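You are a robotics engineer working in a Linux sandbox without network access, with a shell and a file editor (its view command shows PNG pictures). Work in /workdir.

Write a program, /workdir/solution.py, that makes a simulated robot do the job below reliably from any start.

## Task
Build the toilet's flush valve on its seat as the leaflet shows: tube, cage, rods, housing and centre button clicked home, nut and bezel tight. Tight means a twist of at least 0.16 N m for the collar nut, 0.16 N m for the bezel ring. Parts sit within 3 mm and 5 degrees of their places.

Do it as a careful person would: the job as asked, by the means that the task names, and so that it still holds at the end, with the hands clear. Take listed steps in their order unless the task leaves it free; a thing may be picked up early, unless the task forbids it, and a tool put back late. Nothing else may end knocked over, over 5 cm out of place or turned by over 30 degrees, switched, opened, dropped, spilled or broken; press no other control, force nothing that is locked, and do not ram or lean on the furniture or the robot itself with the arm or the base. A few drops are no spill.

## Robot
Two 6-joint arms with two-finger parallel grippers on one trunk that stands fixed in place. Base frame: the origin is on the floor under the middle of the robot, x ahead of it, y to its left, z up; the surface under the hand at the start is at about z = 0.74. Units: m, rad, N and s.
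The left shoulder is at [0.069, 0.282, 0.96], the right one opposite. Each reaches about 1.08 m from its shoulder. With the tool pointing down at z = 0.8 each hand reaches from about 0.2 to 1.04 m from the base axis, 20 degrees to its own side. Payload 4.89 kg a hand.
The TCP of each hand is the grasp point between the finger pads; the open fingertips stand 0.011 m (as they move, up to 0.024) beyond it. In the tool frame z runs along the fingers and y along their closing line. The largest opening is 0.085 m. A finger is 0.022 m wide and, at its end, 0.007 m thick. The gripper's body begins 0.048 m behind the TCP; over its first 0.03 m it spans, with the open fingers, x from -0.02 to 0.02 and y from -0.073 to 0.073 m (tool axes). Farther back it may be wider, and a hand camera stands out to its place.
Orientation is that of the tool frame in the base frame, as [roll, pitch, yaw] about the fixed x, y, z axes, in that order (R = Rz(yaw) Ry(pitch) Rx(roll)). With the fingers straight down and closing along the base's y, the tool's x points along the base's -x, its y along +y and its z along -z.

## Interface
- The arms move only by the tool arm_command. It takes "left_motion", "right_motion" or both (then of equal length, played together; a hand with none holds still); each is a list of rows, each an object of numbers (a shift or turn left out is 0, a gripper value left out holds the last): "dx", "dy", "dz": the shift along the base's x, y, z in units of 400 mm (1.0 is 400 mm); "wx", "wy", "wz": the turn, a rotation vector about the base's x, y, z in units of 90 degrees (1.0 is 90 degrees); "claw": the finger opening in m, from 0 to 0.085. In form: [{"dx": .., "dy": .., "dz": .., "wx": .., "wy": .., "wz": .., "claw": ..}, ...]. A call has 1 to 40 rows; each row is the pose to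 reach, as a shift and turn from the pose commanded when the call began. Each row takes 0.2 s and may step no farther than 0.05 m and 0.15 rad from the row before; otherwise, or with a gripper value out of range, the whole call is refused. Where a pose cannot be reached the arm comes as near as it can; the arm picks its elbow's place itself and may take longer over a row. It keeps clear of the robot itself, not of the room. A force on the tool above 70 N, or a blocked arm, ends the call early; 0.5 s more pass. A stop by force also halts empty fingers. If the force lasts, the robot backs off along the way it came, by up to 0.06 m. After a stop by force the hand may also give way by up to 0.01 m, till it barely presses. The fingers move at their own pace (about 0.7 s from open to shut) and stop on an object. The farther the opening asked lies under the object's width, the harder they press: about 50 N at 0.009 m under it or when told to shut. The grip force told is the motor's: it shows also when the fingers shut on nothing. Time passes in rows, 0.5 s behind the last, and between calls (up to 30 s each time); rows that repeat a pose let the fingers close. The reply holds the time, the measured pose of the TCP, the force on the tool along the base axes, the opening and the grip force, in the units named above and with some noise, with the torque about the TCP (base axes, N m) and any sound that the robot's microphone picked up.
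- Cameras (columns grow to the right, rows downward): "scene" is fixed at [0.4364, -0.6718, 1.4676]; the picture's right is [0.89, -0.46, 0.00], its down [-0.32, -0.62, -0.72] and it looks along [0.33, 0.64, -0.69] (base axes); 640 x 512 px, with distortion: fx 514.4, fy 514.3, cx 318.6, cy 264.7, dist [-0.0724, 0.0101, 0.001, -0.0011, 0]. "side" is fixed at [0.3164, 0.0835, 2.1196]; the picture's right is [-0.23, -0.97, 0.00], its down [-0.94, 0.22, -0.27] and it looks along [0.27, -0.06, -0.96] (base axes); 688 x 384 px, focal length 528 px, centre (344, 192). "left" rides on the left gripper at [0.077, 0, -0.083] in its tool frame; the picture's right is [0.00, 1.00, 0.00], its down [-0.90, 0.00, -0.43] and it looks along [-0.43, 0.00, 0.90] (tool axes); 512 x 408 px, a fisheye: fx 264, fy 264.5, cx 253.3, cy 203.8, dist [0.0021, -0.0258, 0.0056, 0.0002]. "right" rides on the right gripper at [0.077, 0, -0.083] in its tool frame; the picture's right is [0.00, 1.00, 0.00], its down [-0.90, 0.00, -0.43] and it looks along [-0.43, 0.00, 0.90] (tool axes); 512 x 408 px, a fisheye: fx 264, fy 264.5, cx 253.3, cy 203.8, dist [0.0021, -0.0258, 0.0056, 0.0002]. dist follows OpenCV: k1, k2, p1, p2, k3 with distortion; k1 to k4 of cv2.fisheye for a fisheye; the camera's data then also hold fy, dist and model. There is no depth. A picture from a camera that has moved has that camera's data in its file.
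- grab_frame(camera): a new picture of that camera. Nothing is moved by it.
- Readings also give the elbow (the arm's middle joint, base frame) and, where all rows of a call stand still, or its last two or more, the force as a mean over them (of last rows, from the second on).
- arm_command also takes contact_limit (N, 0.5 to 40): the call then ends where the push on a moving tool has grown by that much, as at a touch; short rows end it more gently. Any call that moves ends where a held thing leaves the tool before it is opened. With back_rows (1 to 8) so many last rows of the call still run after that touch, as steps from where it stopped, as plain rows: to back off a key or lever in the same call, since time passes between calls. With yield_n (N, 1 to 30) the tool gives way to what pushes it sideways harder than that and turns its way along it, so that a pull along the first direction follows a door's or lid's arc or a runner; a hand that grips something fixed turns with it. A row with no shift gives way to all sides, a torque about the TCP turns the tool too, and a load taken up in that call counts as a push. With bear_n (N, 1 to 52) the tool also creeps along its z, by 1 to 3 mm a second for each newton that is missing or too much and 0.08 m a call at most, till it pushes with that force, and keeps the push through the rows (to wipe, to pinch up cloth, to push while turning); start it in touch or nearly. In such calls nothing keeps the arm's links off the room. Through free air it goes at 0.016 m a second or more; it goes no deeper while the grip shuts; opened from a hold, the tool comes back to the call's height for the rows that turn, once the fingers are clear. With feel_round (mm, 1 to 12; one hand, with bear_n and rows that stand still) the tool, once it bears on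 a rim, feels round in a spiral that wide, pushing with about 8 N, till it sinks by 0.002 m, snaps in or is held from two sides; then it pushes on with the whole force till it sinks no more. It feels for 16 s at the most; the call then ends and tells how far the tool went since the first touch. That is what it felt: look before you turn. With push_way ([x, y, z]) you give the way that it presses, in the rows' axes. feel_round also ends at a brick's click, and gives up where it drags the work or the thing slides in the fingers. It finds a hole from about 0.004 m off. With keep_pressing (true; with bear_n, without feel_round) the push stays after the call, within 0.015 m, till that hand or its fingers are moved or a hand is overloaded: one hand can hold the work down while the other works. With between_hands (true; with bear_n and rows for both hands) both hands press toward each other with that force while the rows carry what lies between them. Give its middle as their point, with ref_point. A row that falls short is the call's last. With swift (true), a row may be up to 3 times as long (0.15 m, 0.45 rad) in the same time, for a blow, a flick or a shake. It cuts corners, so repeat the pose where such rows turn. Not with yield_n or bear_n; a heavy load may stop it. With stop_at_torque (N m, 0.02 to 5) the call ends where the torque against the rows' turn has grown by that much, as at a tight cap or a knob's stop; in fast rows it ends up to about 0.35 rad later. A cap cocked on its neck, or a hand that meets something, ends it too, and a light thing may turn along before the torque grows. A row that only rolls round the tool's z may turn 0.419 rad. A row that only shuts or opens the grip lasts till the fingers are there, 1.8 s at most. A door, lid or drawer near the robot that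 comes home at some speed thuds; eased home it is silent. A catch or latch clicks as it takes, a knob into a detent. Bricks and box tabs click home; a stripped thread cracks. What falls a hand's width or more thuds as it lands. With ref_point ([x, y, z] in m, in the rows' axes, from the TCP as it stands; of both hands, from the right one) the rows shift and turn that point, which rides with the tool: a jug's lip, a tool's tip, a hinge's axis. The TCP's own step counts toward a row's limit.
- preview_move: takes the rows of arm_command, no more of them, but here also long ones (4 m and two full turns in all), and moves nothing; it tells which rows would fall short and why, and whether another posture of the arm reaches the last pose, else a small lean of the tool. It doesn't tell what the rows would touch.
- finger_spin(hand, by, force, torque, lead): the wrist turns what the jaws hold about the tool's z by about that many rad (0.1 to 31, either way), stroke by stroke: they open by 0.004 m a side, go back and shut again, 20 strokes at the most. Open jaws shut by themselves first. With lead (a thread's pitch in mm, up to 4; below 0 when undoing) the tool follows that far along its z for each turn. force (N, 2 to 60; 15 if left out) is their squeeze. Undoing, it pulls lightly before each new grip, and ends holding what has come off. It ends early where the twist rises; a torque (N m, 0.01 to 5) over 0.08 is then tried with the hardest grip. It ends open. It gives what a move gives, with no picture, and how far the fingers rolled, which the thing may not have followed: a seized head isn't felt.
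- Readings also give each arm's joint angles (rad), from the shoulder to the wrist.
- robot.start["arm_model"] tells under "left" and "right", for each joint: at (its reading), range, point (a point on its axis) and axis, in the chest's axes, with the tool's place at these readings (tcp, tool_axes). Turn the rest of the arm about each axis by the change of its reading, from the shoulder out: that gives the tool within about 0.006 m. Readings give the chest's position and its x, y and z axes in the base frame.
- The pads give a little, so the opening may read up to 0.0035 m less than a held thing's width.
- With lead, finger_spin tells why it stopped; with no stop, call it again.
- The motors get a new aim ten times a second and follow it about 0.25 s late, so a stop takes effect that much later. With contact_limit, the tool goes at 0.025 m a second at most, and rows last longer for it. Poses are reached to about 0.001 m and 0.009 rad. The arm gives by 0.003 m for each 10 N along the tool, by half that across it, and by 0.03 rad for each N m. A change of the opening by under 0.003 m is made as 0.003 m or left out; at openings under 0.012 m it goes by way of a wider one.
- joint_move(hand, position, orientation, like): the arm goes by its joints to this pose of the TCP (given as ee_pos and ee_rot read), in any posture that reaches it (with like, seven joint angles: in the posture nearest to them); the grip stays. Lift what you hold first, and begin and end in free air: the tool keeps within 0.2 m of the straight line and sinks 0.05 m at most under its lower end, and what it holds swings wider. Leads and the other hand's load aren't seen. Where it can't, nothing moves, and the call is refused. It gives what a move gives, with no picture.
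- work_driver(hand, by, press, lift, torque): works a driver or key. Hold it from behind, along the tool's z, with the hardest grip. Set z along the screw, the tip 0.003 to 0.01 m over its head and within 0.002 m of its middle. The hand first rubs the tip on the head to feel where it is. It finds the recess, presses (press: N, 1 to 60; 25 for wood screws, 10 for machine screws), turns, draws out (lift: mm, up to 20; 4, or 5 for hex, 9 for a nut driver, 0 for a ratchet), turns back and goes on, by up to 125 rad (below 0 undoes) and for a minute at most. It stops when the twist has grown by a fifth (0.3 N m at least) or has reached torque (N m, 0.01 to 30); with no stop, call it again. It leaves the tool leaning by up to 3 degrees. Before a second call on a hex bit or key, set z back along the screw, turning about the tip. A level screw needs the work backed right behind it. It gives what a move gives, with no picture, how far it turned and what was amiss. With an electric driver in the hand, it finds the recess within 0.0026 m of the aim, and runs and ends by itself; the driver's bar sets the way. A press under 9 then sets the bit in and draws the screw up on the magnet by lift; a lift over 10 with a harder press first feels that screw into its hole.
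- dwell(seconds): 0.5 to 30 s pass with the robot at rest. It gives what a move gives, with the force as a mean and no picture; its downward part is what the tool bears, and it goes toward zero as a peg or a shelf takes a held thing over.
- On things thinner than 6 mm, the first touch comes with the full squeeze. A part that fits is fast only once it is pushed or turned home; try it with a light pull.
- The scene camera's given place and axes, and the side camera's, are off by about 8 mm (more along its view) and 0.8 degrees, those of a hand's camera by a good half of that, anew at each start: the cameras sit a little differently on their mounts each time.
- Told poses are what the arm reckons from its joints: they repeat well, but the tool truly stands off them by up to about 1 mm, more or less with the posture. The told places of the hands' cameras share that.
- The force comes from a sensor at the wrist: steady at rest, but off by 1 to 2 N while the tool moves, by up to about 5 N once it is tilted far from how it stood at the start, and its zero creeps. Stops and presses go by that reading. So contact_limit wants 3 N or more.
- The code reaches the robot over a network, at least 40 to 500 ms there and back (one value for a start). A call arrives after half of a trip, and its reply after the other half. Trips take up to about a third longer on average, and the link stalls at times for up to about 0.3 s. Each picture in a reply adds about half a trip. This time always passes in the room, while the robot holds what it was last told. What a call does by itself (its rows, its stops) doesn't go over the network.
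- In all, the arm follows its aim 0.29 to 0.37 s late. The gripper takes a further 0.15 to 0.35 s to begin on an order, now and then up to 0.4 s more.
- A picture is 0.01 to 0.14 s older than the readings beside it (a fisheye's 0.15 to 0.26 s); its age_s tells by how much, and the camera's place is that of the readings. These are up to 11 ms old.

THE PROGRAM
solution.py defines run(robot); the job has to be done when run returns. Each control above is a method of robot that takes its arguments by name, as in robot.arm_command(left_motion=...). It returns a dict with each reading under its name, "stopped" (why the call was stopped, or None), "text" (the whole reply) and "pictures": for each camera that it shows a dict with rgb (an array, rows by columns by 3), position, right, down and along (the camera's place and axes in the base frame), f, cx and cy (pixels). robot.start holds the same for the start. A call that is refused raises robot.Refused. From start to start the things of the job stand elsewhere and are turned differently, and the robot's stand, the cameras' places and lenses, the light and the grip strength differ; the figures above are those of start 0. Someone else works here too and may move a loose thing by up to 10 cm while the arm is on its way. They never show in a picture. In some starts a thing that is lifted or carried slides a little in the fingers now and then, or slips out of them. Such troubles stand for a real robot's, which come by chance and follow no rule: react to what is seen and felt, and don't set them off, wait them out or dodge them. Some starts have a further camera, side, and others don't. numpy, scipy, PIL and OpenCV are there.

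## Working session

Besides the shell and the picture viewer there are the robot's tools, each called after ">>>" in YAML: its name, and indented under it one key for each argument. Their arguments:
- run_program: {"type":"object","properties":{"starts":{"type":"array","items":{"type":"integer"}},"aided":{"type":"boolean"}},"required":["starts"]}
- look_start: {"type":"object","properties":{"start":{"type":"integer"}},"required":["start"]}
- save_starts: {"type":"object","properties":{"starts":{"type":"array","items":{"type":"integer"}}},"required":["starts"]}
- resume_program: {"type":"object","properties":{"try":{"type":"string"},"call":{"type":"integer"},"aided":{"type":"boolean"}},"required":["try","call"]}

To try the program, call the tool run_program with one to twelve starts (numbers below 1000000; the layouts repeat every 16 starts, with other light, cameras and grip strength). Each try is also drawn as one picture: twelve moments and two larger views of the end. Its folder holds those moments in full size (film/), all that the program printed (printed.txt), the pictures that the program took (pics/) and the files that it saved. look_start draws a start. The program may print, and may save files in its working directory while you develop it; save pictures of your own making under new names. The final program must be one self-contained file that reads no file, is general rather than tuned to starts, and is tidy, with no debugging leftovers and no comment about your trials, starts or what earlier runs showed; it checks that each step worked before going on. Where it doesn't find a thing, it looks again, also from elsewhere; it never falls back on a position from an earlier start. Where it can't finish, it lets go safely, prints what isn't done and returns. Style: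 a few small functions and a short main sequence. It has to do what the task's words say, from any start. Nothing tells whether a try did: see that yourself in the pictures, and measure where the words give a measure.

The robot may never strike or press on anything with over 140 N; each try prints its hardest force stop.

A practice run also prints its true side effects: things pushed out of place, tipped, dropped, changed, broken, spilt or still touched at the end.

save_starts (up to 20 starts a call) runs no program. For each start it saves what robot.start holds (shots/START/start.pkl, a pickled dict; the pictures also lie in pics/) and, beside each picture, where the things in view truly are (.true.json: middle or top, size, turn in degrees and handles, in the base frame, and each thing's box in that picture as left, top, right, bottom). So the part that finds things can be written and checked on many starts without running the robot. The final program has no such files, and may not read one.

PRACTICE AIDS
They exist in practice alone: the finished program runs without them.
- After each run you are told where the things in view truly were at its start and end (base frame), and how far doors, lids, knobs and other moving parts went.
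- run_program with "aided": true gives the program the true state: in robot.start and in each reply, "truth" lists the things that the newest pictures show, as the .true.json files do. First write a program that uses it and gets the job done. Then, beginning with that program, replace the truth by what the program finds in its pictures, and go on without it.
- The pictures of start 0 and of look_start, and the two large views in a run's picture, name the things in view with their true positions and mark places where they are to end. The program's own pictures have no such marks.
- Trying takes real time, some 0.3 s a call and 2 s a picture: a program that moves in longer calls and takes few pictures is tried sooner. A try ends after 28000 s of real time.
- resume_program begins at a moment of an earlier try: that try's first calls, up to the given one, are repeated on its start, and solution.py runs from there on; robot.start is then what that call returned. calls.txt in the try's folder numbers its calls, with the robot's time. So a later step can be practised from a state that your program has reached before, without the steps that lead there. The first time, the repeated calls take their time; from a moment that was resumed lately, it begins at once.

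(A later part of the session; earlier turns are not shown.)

```bash
cd /workdir; cat > lib0.py <<'EOF'
import numpy as np, cv2, pickle
from scipy.spatial.transform import Rotation as Rot

DOWN = np.diag([-1.0, 1.0, -1.0])
def Rz(a): return Rot.from_rotvec([0,0,a]).as_matrix()
def Ry(a): return Rot.from_rotvec([0,a,0]).as_matrix()
def Rx(a): return Rot.from_rotvec([a,0,0]).as_matrix()

class Arm:
    def __init__(s, robot, side):
        s.robot, s.side = robot, side
        s.last = robot.start
        s.p = np.array(robot.start[side+'_ee_pos'], float)
        s.R = Rot.from_euler('xyz', robot.start[side+'_ee_rot']).as_matrix()
    def meas(s):
        return np.array(s.last[s.side+'_ee_pos']), Rot.from_euler('xyz', s.last[s.side+'_ee_rot']).as_matrix()
    def move(s, p=None, R=None, claw=None, step=0.045, astep=0.14, hold=0, **kw):
        p = s.p if p is None else np.array(p, float)
        R = s.R if R is None else R
        d = p - s.p; w = Rot.from_matrix(R @ s.R.T).as_rotvec()
        n = int(max(1, np.ceil(np.linalg.norm(d)/step), np.ceil(np.linalg.norm(w)/astep)))
        rows = []
        for i in list(range(1, n+1)) + [n]*hold:
            t = i/n
            r = dict(zip(('dx','dy','dz'), (d*t/0.4).tolist())); r.update(zip(('wx','wy','wz'), (w*t/(np.pi/2)).tolist()))
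            if claw is not None: r['claw'] = claw
            rows.append(r)
        s.last = s.robot.arm_command(**{s.side+'_motion': rows}, **kw)
        s.p, s.R = p, R
        if s.last['stopped']:
            print('STOPPED', s.last['stopped'])
            s.p, s.R = s.meas()
        return s.last
    def pic(s):
        return s.robot.grab_frame(camera=s.side)['pictures'][s.side]
EOF
cat lib0.py > solution.py; cat >> solution.py <<'EOF'

def run(robot):
    a = Arm(robot, 'right')
    T = {t['name']: t for t in robot.start['truth']} if isinstance(robot.start['truth'], list) else robot.start['truth']
    print(robot.start['truth'])
    r = a.move([0.6, -0.15, 1.05])
    print(r['text']); print(r.keys(), r['pictures'].keys())
    a.move([0.8, -0.1, 1.0], Ry(-0.6) @ DOWN)
    a.pic()
    for y in (-0.23, -0.13, -0.03, 0.07):
        for (x, z) in ((0.95, 0.98), (0.92, 0.90)):
            a.move([x, y, z], Ry(-0.6) @ DOWN)
            print(a.meas()[0], a.last['right_force'])
            a.pic()
    a.move([0.7, -0.1, 1.05], DOWN)
EOF
```

```text
(no output)
```

>>> look_start:
  start: 10

```text
clock: 0.0
left_ee_pos: [0.6294, 0.238, 1.0871]
left_ee_rot: [-3.142, 0.0, -3.141]
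left_force: [0.0, 0.0, 0.0]
left_wrist_torque: [0.0, 0.0, 0.0]
left_finger_gap: 0.0852
left_grip_force: 0.0
left_joint angles: [0.084, 0.222, 0.0, 1.466, 1.688, 1.571, 0.084]
left_elbow: [0.1519, 0.4051, 1.375]
right_ee_pos: [0.7144, -0.3763, 1.0281]
right_ee_rot: [-3.14, 0.0, -3.14]
right_force: [0.0, 0.0, 0.0]
right_wrist_torque: [0.0, 0.0, 0.0]
right_finger_gap: 0.0852
right_grip_force: 0.0
right_joint angles: [-0.138, 0.384, 0.0, 1.405, 1.789, 1.573, -0.14]
right_elbow: [0.218, -0.435, 1.354]
chest position: [0.0, -0.0, 0.96]
chest axes: [[1.0, 0.0004, 0.0], [-0.0004, 1.0, 0.0], [0.0, 0.0, 1.0]]
pictures: runs/002_start10/pics/000_scene.png, runs/002_start10/pics/000_right.png, runs/002_start10/pics/000_left.png, runs/002_start10/pics/000_side.png
```

View /workdir/runs/002_start10/pics/000_scene.png

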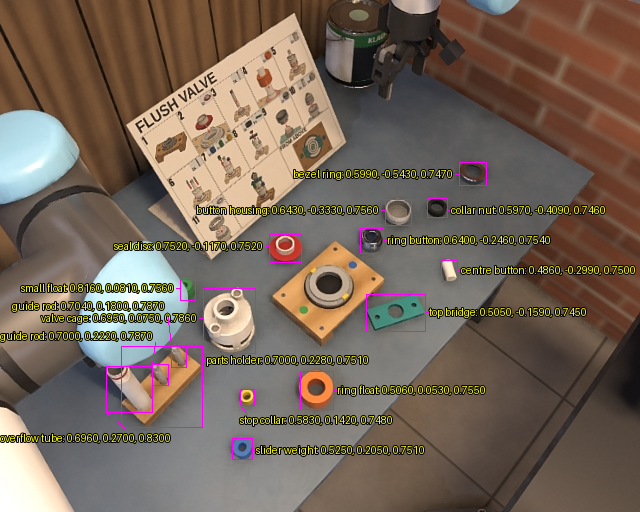

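```bash
cd /workdir; grep -l leaflet shots/*/pics/*.true.json; python3 - <<'EOF'
import json,glob
for f in glob.glob('/workdir/shots/*/pics/*.true.json'):
    for t in json.load(open(f))['things']:
        if t['name'] in('leaflet',): print(f,t)
EOF
```

```text
shots/15/pics/000_left.true.json
shots/15/pics/000_right.true.json
shots/15/pics/000_scene.true.json
shots/15/pics/000_side.true.json
/workdir/shots/15/pics/000_side.true.json {'name': 'leaflet', 'centre': [0.909, -0.111, 0.873], 'size': [0.42, 0.193, 0.265], 'yaw': -90.0, 'tilt': 0, 'foot_top_z': [0.74, 1.005], 'box': [172, 0, 342, 158]}
/workdir/shots/15/pics/000_scene.true.json {'name': 'leaflet', 'centre': [0.909, -0.111, 0.873], 'size': [0.42, 0.193, 0.265], 'yaw': -90.0, 'tilt': 0, 'foot_top_z': [0.74, 1.005], 'box': [158, 48, 379, 238]}
/workdir/shots/15/pics/000_right.true.json {'name': 'leaflet', 'centre': [0.909, -0.111, 0.873], 'size': [0.42, 0.193, 0.265], 'yaw': -90.0, 'tilt': 0, 'foot_top_z': [0.74, 1.005], 'box': [215, 217, 518, 434]}
/workdir/shots/15/pics/000_left.true.json {'name': 'leaflet', 'centre': [0.909, -0.111, 0.873], 'size': [0.42, 0.193, 0.265], 'yaw': -90.0, 'tilt': 0, 'foot_top_z': [0.74, 1.005], 'box': [-16, 249, 185, 419]}
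```

```bash
cd /workdir; cat lib0.py > solution.py; cat >> solution.py <<'EOF'

def run(robot):
    a = Arm(robot, 'right')
    print(robot.start['truth'])
    r = a.move([0.62, -0.2, 1.05])
    print(r['text']); print(r.keys(), r['pictures'].keys())
    u = np.array([0.511,0,0.860]); n = np.array([-0.860,0,0.511])
    R = Ry(-0.58) @ DOWN
    off = R @ np.array([0.077,0,-0.083])
    a.move(np.array([0.8125,-0.111,0.74]) + 0.16*u + 0.30*n - off, R)
    a.pic()
    for s in (0.225, 0.14, 0.07):
        for y in ((-0.27, -0.19, -0.11, -0.03, 0.05) if s != 0.14 else (0.05,-0.03,-0.11,-0.19,-0.27)):
            if s < 0.1 and y > 0: y = 0.0
            d = 0.15 if s > 0.1 else 0.16
            if s < 0.1:
                R = Ry(-0.25) @ DOWN; off = R @ np.array([0.077,0,-0.083]); n = -R @ np.array([-0.43,0,0.9]); d = 0.17
            a.move(np.array([0.8125,y,0.74]) + s*u + d*n - off, R)
            print(a.meas()[0], a.last['right_force'])
            a.pic()
    a.move([0.62, -0.2, 1.05], DOWN)
EOF
```

```text
(no output)
```

>>> run_program:
  starts: [15]
  aided: true

```text
start 15: the program ran to its end; ended at 28 s after 34 calls; force stops 0; side effects: none; picture: runs/003_start15/film.png
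truly, at the start (base frame, m): seal disc middle [0.444, 0.18, 0.752], turned -158.0 degrees; ring float middle [0.529, 0.339, 0.755], turned -20.0 degrees; stop collar middle [0.498, 0.028, 0.748], turned -39.0 degrees; small float middle [0.544, 0.237, 0.756], turned -165.0 degrees; slider weight middle [0.528, 0.132, 0.751], turned 84.0 degrees; top bridge middle [0.741, -0.073, 0.745], turned -114.0 degrees; ring button middle [0.482, -0.3, 0.754], turned 167.0 degrees; overflow tube middle [0.702, 0.315, 0.83], turned -109.0 degrees; valve cage middle [0.724, 0.101, 0.786], turned 177.0 degrees; guide rod middle [0.686, 0.27, 0.787], turned -109.0 degrees; guide rod middle [0.672, 0.23, 0.787], turned -109.0 degrees; collar nut middle [0.415, -0.181, 0.746], turned 146.0 degrees; button housing middle [0.623, -0.164, 0.756], turned -112.0 degrees; centre button middle [0.438, -0.009, 0.75], turned 51.0 degrees; bezel ring middle [0.505, -0.205, 0.747], turned 13.0 degrees; leaflet middle [0.909, -0.111, 0.873], turned -90.0 degrees
truly, at the end (base frame, m): seal disc middle [0.444, 0.18, 0.752], turned -158.0 degrees; ring float middle [0.529, 0.339, 0.755], turned -20.0 degrees; stop collar middle [0.498, 0.028, 0.748], turned -39.0 degrees; small float middle [0.544, 0.237, 0.756], turned -165.0 degrees; slider weight middle [0.528, 0.132, 0.751], turned 84.0 degrees; top bridge middle [0.741, -0.073, 0.745], turned -114.0 degrees; ring button middle [0.482, -0.3, 0.754], turned 167.0 degrees; overflow tube middle [0.702, 0.315, 0.83], turned -109.0 degrees; valve cage middle [0.724, 0.101, 0.786], turned 177.0 degrees; guide rod middle [0.686, 0.27, 0.787], turned -109.0 degrees; guide rod middle [0.672, 0.23, 0.787], turned -109.0 degrees; collar nut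 middle [0.415, -0.181, 0.746], turned 146.0 degrees; button housing middle [0.623, -0.164, 0.756], turned -112.0 degrees; centre button middle [0.438, -0.009, 0.75], turned 51.0 degrees; bezel ring middle [0.505, -0.205, 0.747], turned 13.0 degrees; parts holder middle [0.688, 0.275, 0.751], turned -109.0 degrees
4, 0.04, 0.012], 'yaw': 146.0, 'tilt': 0, 'foot_top_z': [0.74, 0.752]}, {'name': 'button housing', 'centre': [0.623, -0.164, 0.756], 'size': [0.051, 0.051, 0.032], 'yaw': -112.0, 'tilt': 0, 'foot_top_z': [0.74, 0.772]}, {'name': 'centre button', 'centre': [0.438, -0.009, 0.75], 'size': [0.02, 0.02, 0.038], 'yaw': 51.0, 'tilt': 90, 'foot_top_z': [0.74, 0.76]}, {'name': 'bezel ring', 'centre': [0.505, -0.205, 0.747], 'size': [0.057, 0.057, 0.013], 'yaw': 13.0, 'tilt': 0, 'foot_top_z': [0.74, 0.753]}, {'name': 'leaflet', 'centre': [0.909, -0.111, 0.873], 'size': [0.42, 0.193, 0.265], 'yaw': -90.0, 'tilt': 0, 'foot_top_z': [0.74, 1.005]}]
clock: 1.3
left_ee_pos: [0.5168, 0.3232, 1.0753]
left_ee_rot: [-3.14, 0.0, -3.141]
left_force: [0.5, 0.1, -0.1]
left_wrist_torque: [-0.02, 0.07, 0.0]
left_finger_gap: 0.0853
left_grip_force: 0.0
left_joint angles: [-0.084, -0.093, 0.0, 1.831, 1.74, 1.569, -0.084]
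left_elbow: [0.0219, 0.41, 1.383]
right_ee_pos: [0.6198, -0.1998, 1.0496]
right_ee_rot: [-3.14, 0.002, -3.141]
right_force: [0.0, -0.9, -0.1]
right_wrist_torque: [0.15, -0.01, 0.02]
right_finger_gap: 0.0853
right_grip_force: 0.0
right_joint angles: [0.15, 0.244, 0.0, 1.536, 1.78, 1.573, 0.15]
right_elbow: [0.1602, -0.3981, 1.3719]
right joints allow a turn about the tool's z of: [2.793, -3.142]
chest position: [-0.0003, 0.0001, 0.9601]
chest axes: [[1.0, 0.0, 0.0001], [0.0, 1.0, -0.0001], [-0.0001, 0.0001, 1.0]]
dict_keys(['stopped', 'text', 'clock', 'left_ee_pos', 'left_ee_rot', 'left_force', 'left_wrist_torque', 'left_finger_gap', 'left_grip_force', 'left_joint angles', 'left_elbow', 'right_ee_pos', 'right_ee_rot', 'right_force', 'right_wrist_torque', 'right_finger_gap', 'right_grip_force', 'right_joint angles', 'right_elbow', "right joints allow a turn about the tool's z of", 'chest position', 'chest axes', 'truth', 'pictures']) dict_keys([])
[ 0.9087 -0.2707  0.9831] [1.9, 2.3, 0.5]
[ 0.9087 -0.1897  0.9824] [2.1, 2.0, 0.6]
[ 0.9088 -0.1096  0.9827] [1.7, 2.3, 0.1]
[ 0.9086 -0.0298  0.9825] [1.1, 1.8, 0.0]
[0.9084 0.05   0.9835] [1.2, 2.2, 0.7]
[0.8651 0.0499 0.9104] [1.3, 2.0, 0.3]
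[ 0.8652 -0.03    0.91  ] [0.8, 2.6, -0.1]
[ 0.8652 -0.1104  0.9099] [1.9, 2.0, -0.3]
[ 0.8648 -0.1905  0.9101] [1.6, 2.8, 0.4]
[ 0.8653 -0.27    0.9104] [1.7, 2.2, 0.1]
[ 0.8354 -0.2697  0.869 ] [1.3, 1.0, 0.3]
[ 0.8348 -0.191   0.8693] [0.5, 0.4, 0.5]
[ 0.8348 -0.1106  0.869 ] [0.4, 0.6, -0.5]
[ 0.835  -0.0299  0.8692] [0.7, 0.6, 0.3]
[8.349e-01 3.000e-04 8.689e-01] [1.0, 1.0, 0.0]
```

```bash
cd /workdir; ls -R runs/003_start15 | head -80; cat runs/003_start15/calls.txt | head
```

```text
runs/003_start15:
calls.txt
film
film.png
pics
printed.txt
solution.py

runs/003_start15/film:
00_0s.png
01_5s.png
02_5s.png
03_11s.png
04_11s.png
05_17s.png
06_17s.png
07_23s.png
08_23s.png
09_28s.png
10_28s.png
11_28s.png

runs/003_start15/pics:
000_left.json
000_left.png
000_right.json
000_right.png
000_scene.json
000_scene.png
000_side.json
000_side.png
003_right.json
003_right.png
006_right.json
006_right.png
008_right.json
008_right.png
010_right.json
010_right.png
012_right.json
012_right.png
014_right.json
014_right.png
017_right.json
017_right.png
019_right.json
019_right.png
021_right.json
021_right.png
023_right.json
023_right.png
026_right.json
026_right.png
028_right.json
028_right.png
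030_right.json
030_right.png
033_right.json
033_right.png
035_right.json
035_right.png
037_right.json
037_right.png
1 1.3 s arm_command
2 3.2 s arm_command
3 3.2 s grab_frame
4 5.2 s arm_command
5 5.2 s grab_frame
6 6.4 s arm_command
7 6.4 s grab_frame
8 7.6 s arm_command
9 7.6 s grab_frame
10 8.9 s arm_command
```

```bash
cd /workdir; cat > tmp/rect.py <<'EOF'
import json,glob,cv2,numpy as np
def proj(cam,P):
    d=P-np.array(cam['position'])
    x=d@np.array(cam['right']);y=d@np.array(cam['down']);z=d@np.array(cam['along'])
    r=np.hypot(x,y)+1e-12;th=np.arctan2(r,z);k=cam['dist']
    td=th*(1+k[0]*th**2+k[1]*th**4+k[2]*th**6+k[3]*th**8)
    return np.stack([cam['cx']+cam['f']*td*x/r,cam['cy']+cam['fy']*td*y/r],-1)
fs=sorted(glob.glob('runs/003_start15/pics/0*_right.png'))[1:]
ims=[cv2.imread(f) for f in fs]
cv2.imwrite('tmp/l0.png',cv2.resize(ims[0],None,fx=2.5,fy=2.5,interpolation=cv2.INTER_CUBIC))
for k,idx in enumerate([(5,4,3,2),(1,6,7,8),(9,10,11,12),(13,14,15,15)]):
    c=[cv2.resize(ims[i][60:330,106:406],None,fx=2.6,fy=2.6,interpolation=cv2.INTER_CUBIC) for i in idx]
    cv2.imwrite(f'tmp/l{k+1}.png',np.vstack([np.hstack(c[:2]),np.hstack(c[2:])]))
EOF
python3 tmp/rect.py
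```

```text
(no output)
```

View /workdir/tmp/l0.png

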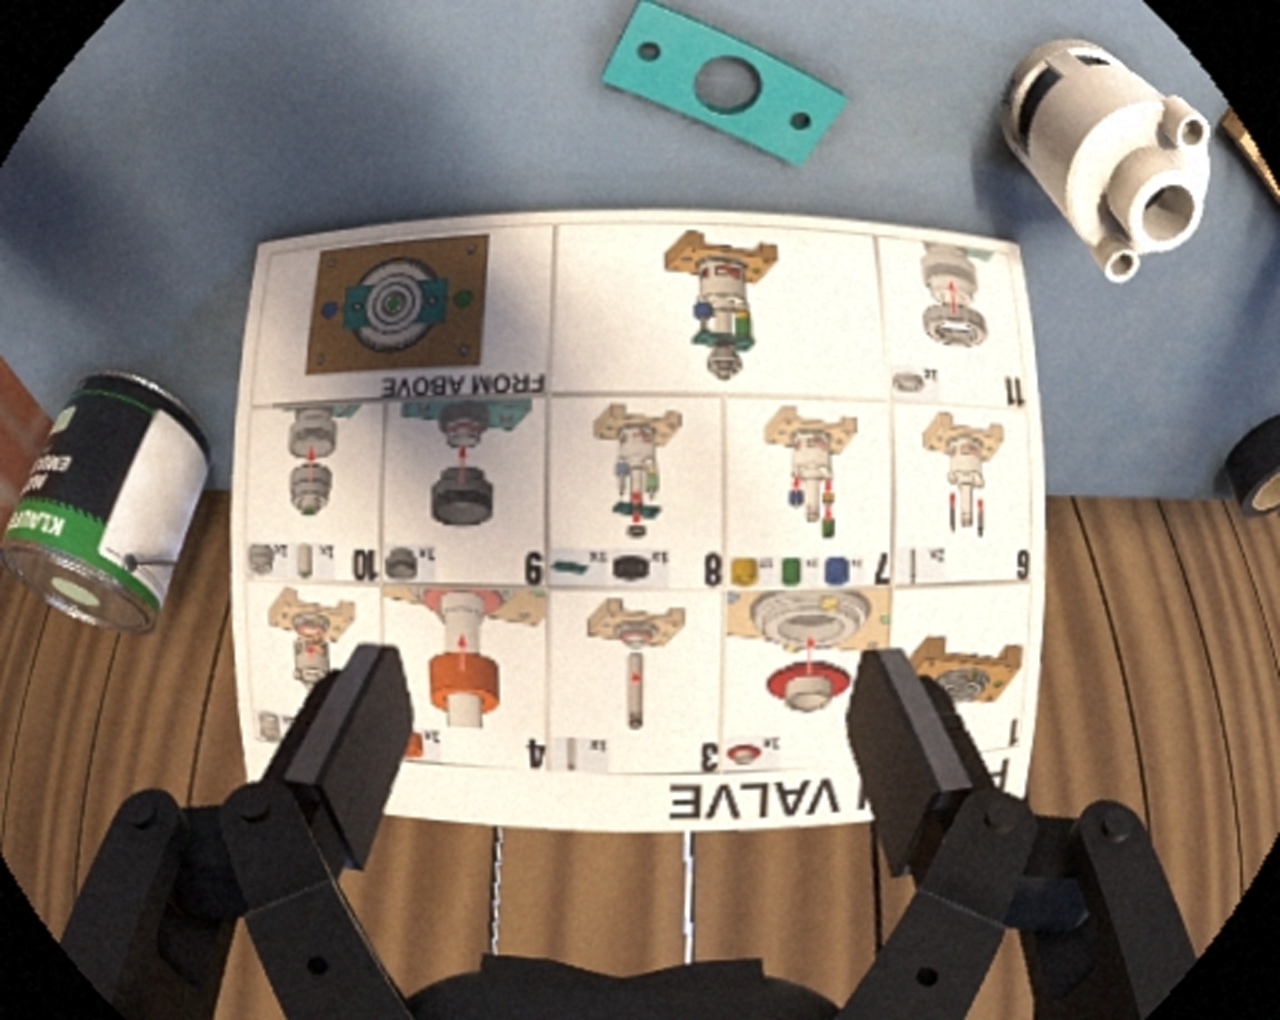

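View /workdir/tmp/l1.png

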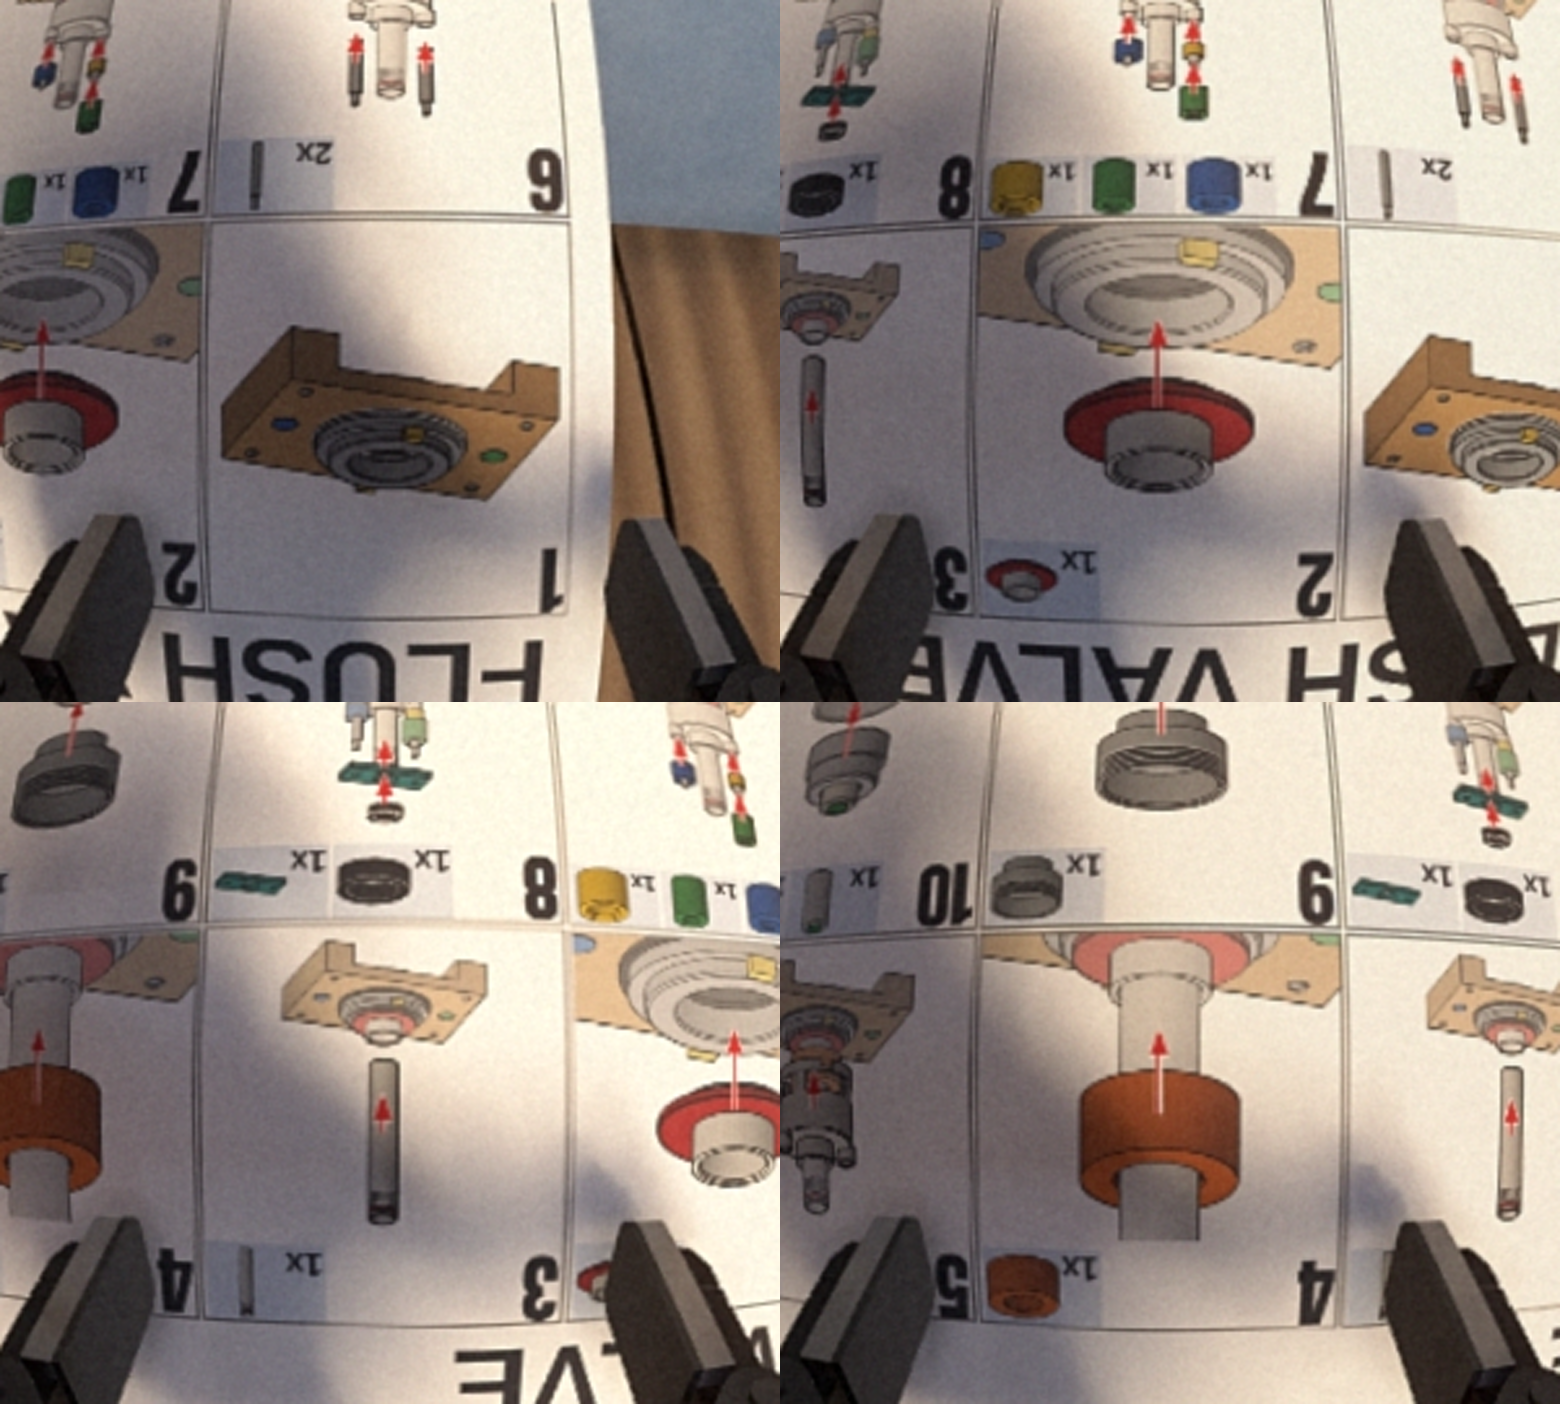

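View /workdir/tmp/l2.png

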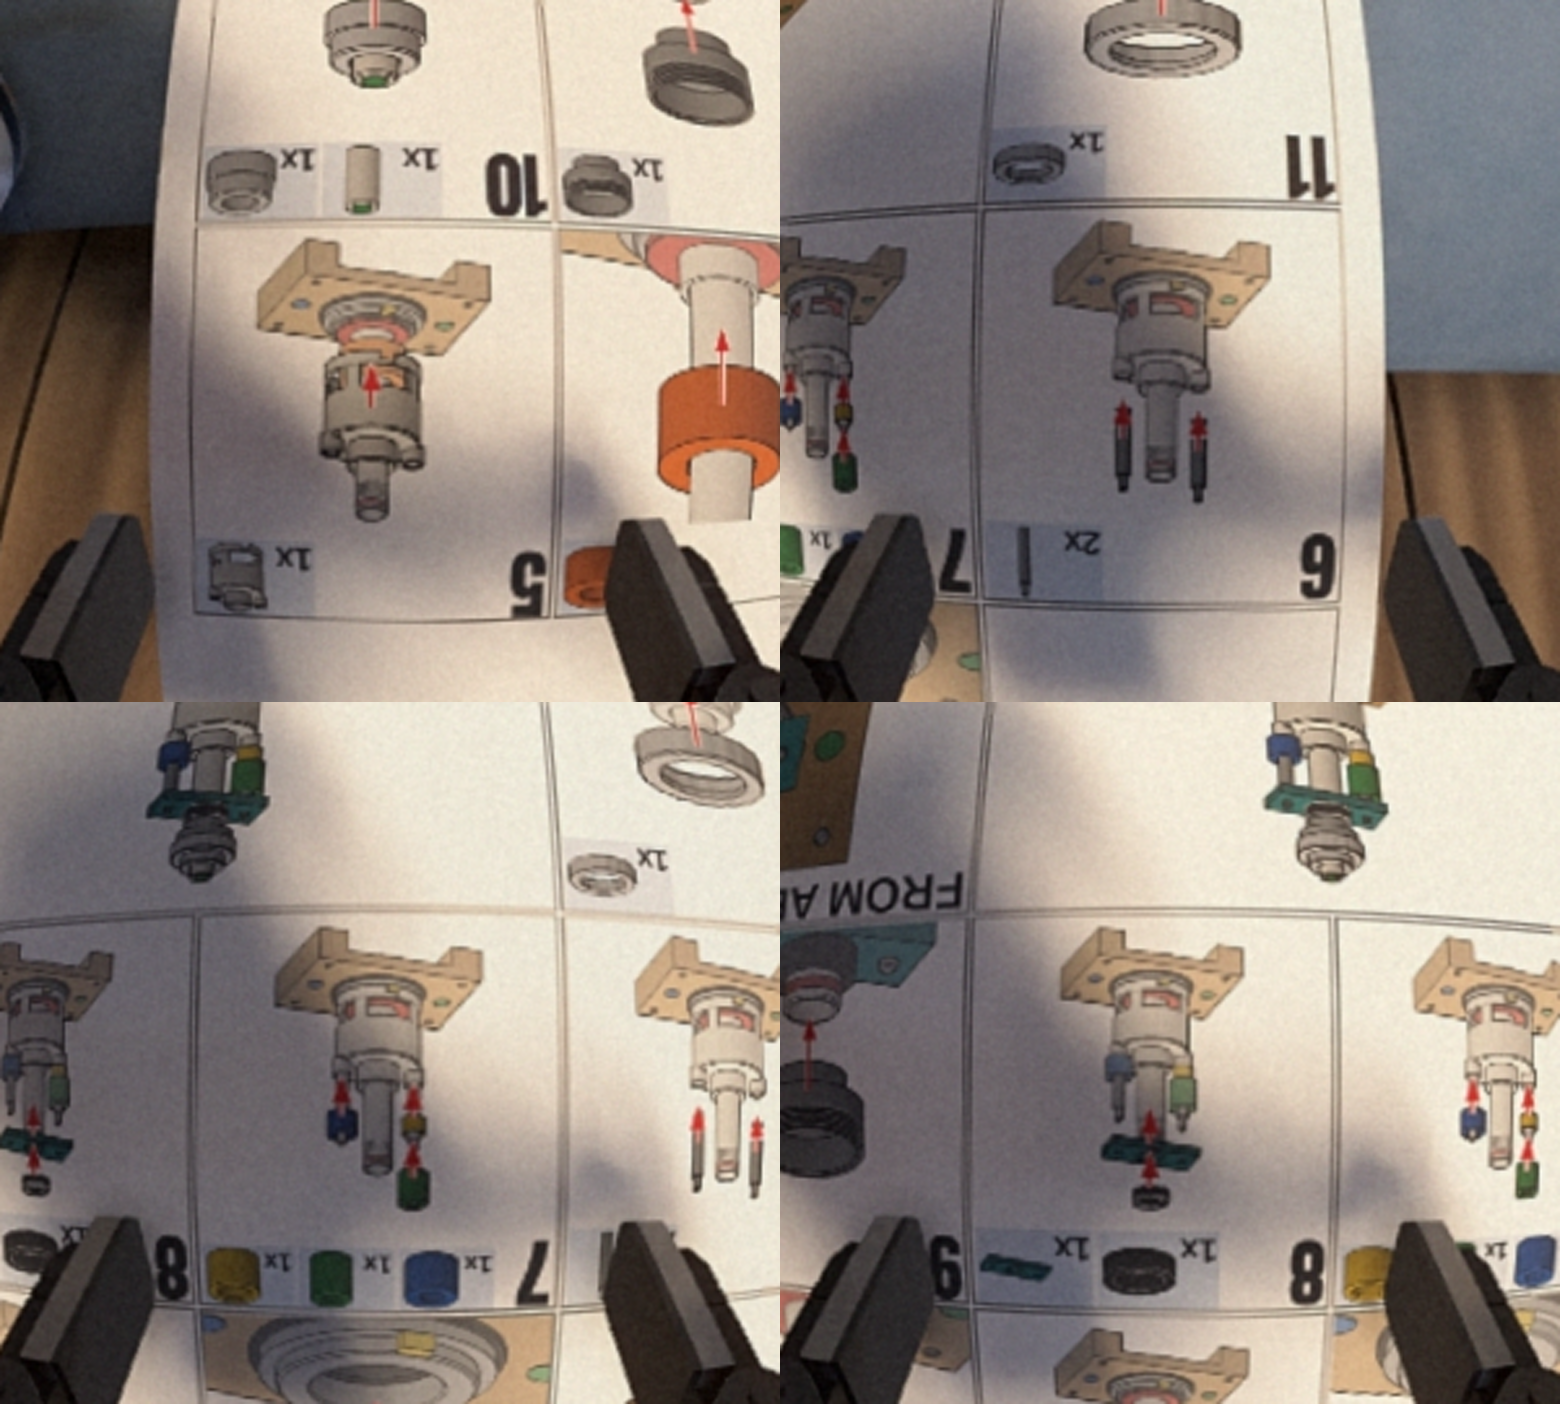

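View /workdir/tmp/l3.png

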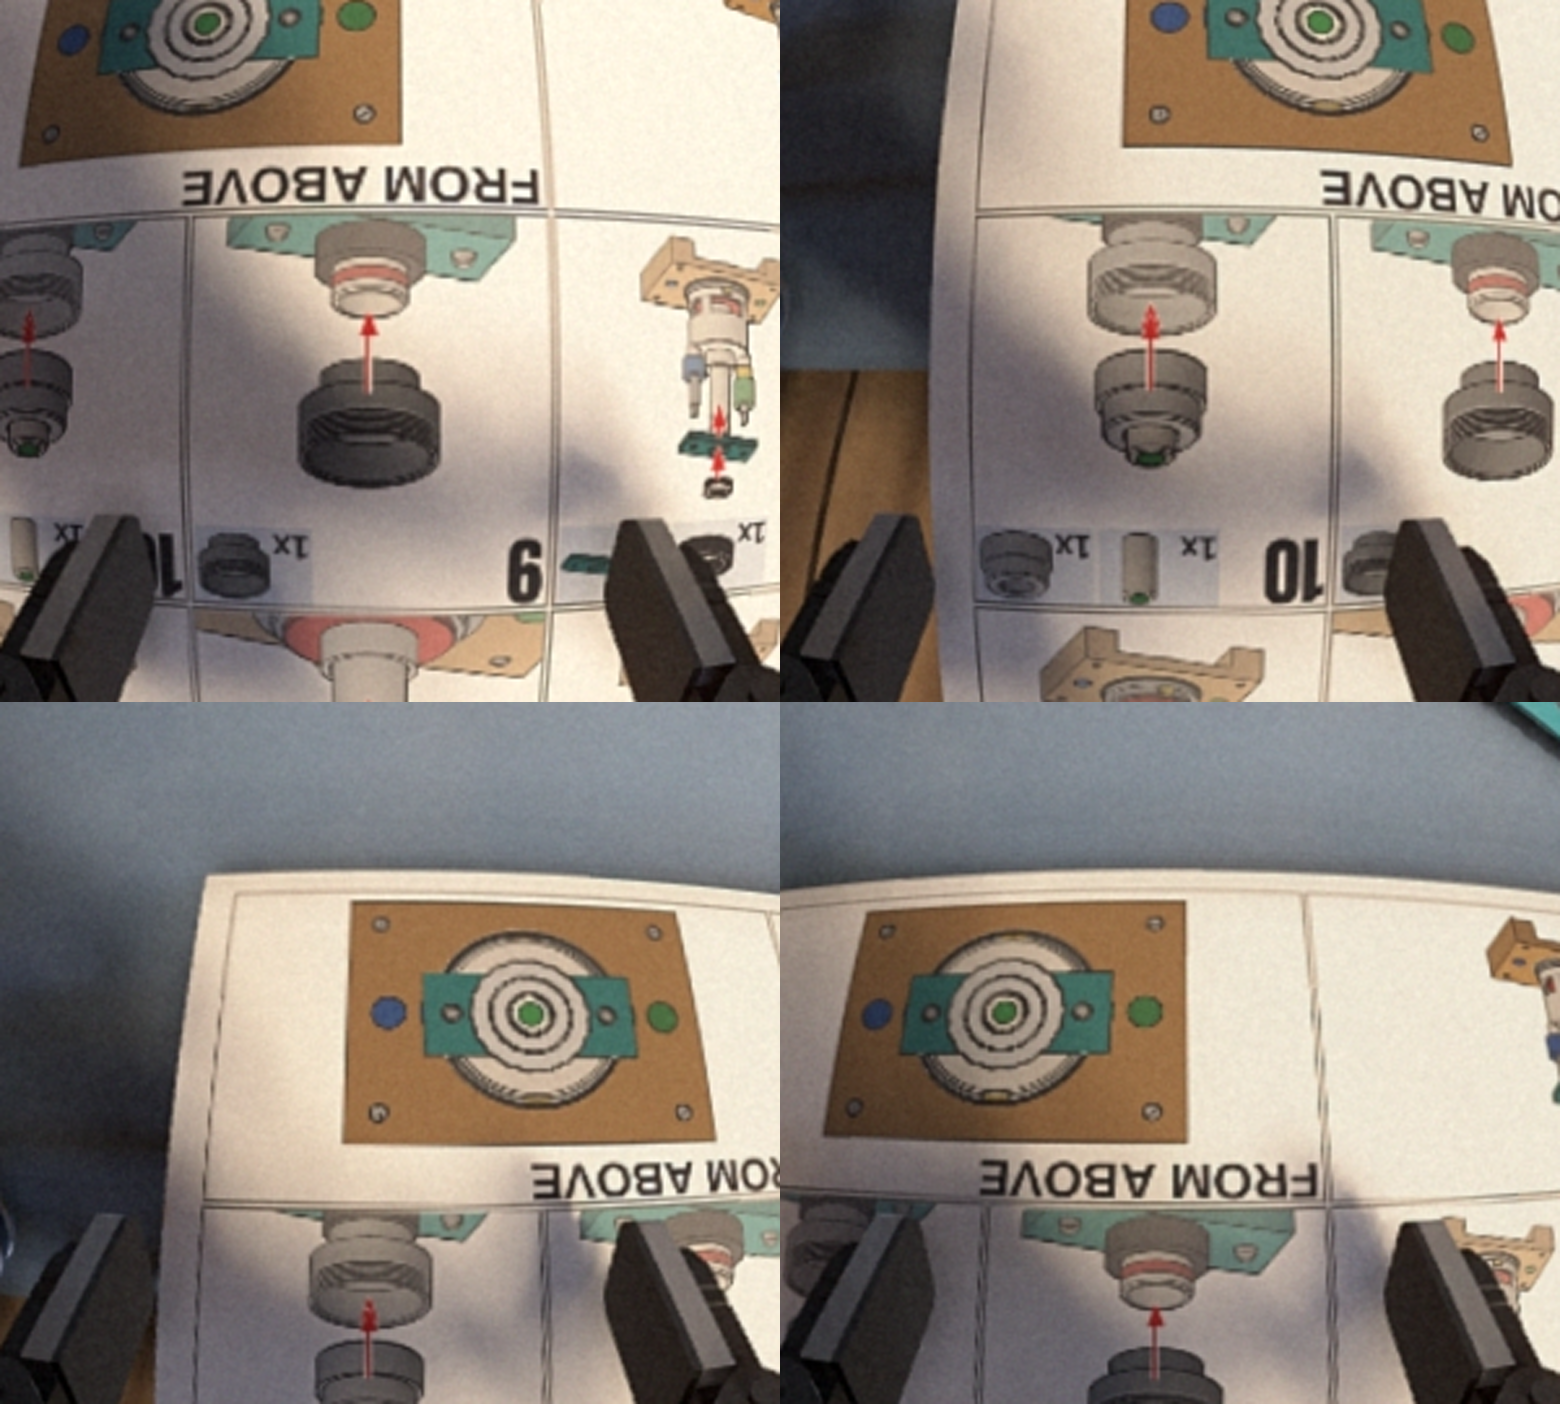

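View /workdir/tmp/l4.png

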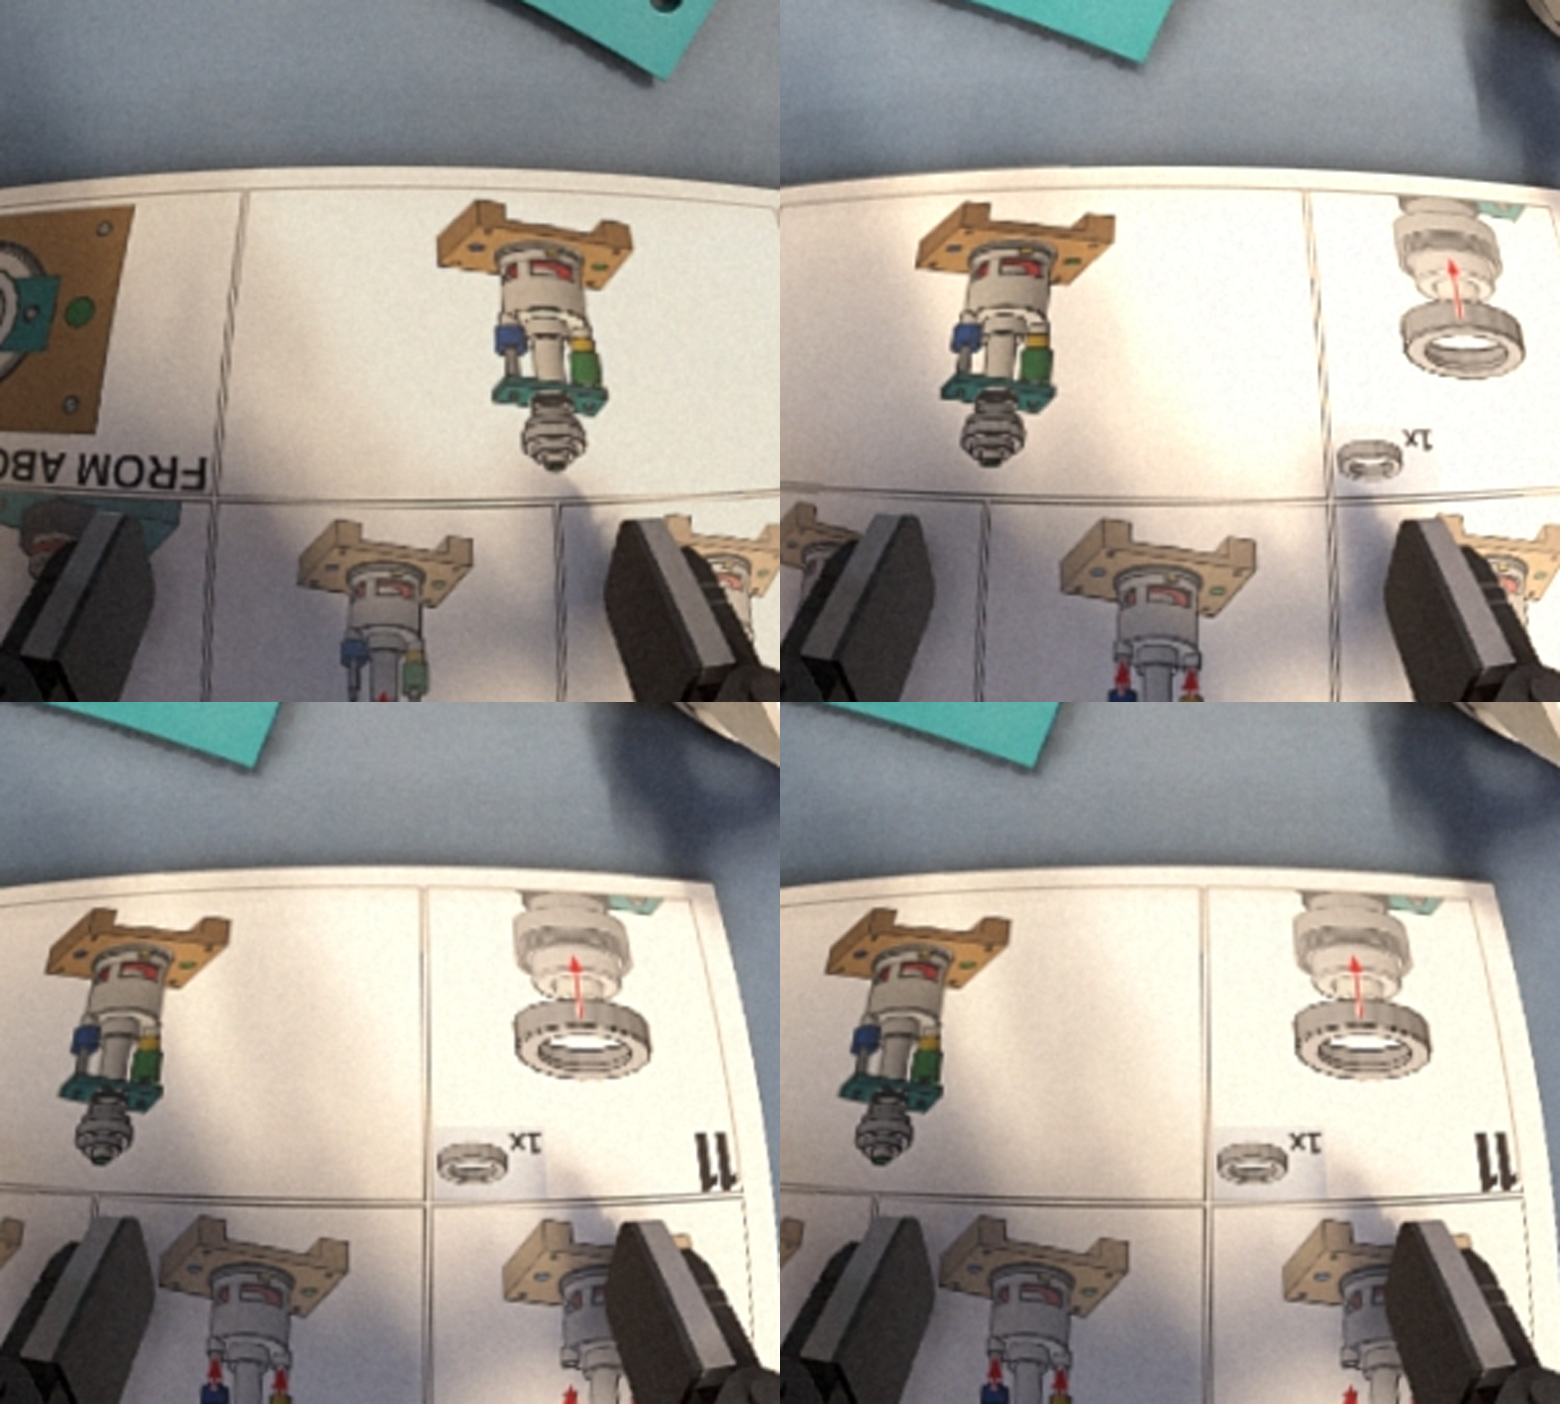

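```bash
cd /workdir
cat > geo.py <<'EOF'
import json,glob,cv2,numpy as np,pickle
from scipy.spatial.transform import Rotation as Rot
def load(f):
    c=json.load(open(f[:-4]+'.json')); c['rgb']=cv2.imread(f)[:,:,::-1].copy()
    for k in ('position','right','down','along'): c[k]=np.array(c[k],float)
    return c
def proj(cam,P):
    d=P-np.array(cam['position'])
    x=d@np.array(cam['right']);y=d@np.array(cam['down']);z=d@np.array(cam['along'])
    if cam.get('model')=='fisheye':
        r=np.hypot(x,y)+1e-12;th=np.arctan2(r,z);k=cam['dist']
        td=th*(1+k[0]*th**2+k[1]*th**4+k[2]*th**6+k[3]*th**8)
        return np.stack([cam['cx']+cam['f']*td*x/r,cam['cy']+cam['fy']*td*y/r],-1)
    x=x/z;y=y/z;k=cam.get('dist',[0]*5);r2=x*x+y*y;s=1+k[0]*r2+k[1]*r2*r2
    return np.stack([cam['cx']+cam['f']*x*s,cam['cy']+cam.get('fy',cam['f'])*y*s],-1)
def topview(cam,x0,x1,y0,y1,z,res):
    X,Y=np.meshgrid(np.arange(x1,x0,-res),np.arange(y1,y0,-res),indexing='ij')
    uv=proj(cam,np.stack([X,Y,np.full_like(X,z)],-1)).astype(np.float32)
    return cv2.remap(cam['rgb'],uv[...,0],uv[...,1],cv2.INTER_CUBIC)
EOF
python3 - <<'EOF'
import sys; sys.path.insert(0,'/workdir')
from geo import *
from scipy.optimize import least_squares
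c=load('/workdir/shots/15/pics/000_scene.png')
print(least_squares(lambda p:proj(c,np.array([p[0],p[1],0.785]))-[356,256],[0.5,0]).x)
for i in range(16):
    for s in ('left','right'):
        c=load(f'/workdir/shots/{i}/pics/000_{s}.png'); print(i,s,c['f'],c['fy'],c['cx'],c['cy'],c['dist'],c['age_s'])
EOF
```

```text
[ 0.56661818 -0.00073244]
0 left 264.0 264.5 253.3 203.8 [0.0021, -0.0258, 0.0056, 0.0002] 0.228
0 right 264.0 264.5 253.3 203.8 [0.0021, -0.0258, 0.0056, 0.0002] 0.157
1 left 264.0 264.5 253.3 203.8 [0.0021, -0.0258, 0.0056, 0.0002] 0.176
1 right 264.0 264.5 253.3 203.8 [0.0021, -0.0258, 0.0056, 0.0002] 0.205
2 left 264.0 264.5 253.3 203.8 [0.0021, -0.0258, 0.0056, 0.0002] 0.231
2 right 264.0 264.5 253.3 203.8 [0.0021, -0.0258, 0.0056, 0.0002] 0.195
3 left 264.0 264.5 253.3 203.8 [0.0021, -0.0258, 0.0056, 0.0002] 0.245
3 right 264.0 264.5 253.3 203.8 [0.0021, -0.0258, 0.0056, 0.0002] 0.178
4 left 264.0 264.5 253.3 203.8 [0.0021, -0.0258, 0.0056, 0.0002] 0.196
4 right 264.0 264.5 253.3 203.8 [0.0021, -0.0258, 0.0056, 0.0002] 0.167
5 left 264.0 264.5 253.3 203.8 [0.0021, -0.0258, 0.0056, 0.0002] 0.236
5 right 264.0 264.5 253.3 203.8 [0.0021, -0.0258, 0.0056, 0.0002] 0.187
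6 left 264.0 264.5 253.3 203.8 [0.0021, -0.0258, 0.0056, 0.0002] 0.245
6 right 264.0 264.5 253.3 203.8 [0.0021, -0.0258, 0.0056, 0.0002] 0.25
7 left 264.0 264.5 253.3 203.8 [0.0021, -0.0258, 0.0056, 0.0002] 0.228
7 right 264.0 264.5 253.3 203.8 [0.0021, -0.0258, 0.0056, 0.0002] 0.222
8 left 264.0 264.5 253.3 203.8 [0.0021, -0.0258, 0.0056, 0.0002] 0.206
8 right 264.0 264.5 253.3 203.8 [0.0021, -0.0258, 0.0056, 0.0002] 0.214
9 left 264.0 264.5 253.3 203.8 [0.0021, -0.0258, 0.0056, 0.0002] 0.208
9 right 264.0 264.5 253.3 203.8 [0.0021, -0.0258, 0.0056, 0.0002] 0.184
10 left 264.0 264.5 253.3 203.8 [0.0021, -0.0258, 0.0056, 0.0002] 0.25
10 right 264.0 264.5 253.3 203.8 [0.0021, -0.0258, 0.0056, 0.0002] 0.236
11 left 264.0 264.5 253.3 203.8 [0.0021, -0.0258, 0.0056, 0.0002] 0.236
11 right 264.0 264.5 253.3 203.8 [0.0021, -0.0258, 0.0056, 0.0002] 0.2
12 left 264.0 264.5 253.3 203.8 [0.0021, -0.0258, 0.0056, 0.0002] 0.257
12 right 264.0 264.5 253.3 203.8 [0.0021, -0.0258, 0.0056, 0.0002] 0.225
13 left 264.0 264.5 253.3 203.8 [0.0021, -0.0258, 0.0056, 0.0002] 0.161
13 right 264.0 264.5 253.3 203.8 [0.0021, -0.0258, 0.0056, 0.0002] 0.172
14 left 264.0 264.5 253.3 203.8 [0.0021, -0.0258, 0.0056, 0.0002] 0.233
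14 right 264.0 264.5 253.3 203.8 [0.0021, -0.0258, 0.0056, 0.0002] 0.2
15 left 264.0 264.5 253.3 203.8 [0.0021, -0.0258, 0.0056, 0.0002] 0.205
15 right 264.0 264.5 253.3 203.8 [0.0021, -0.0258, 0.0056, 0.0002] 0.164
```

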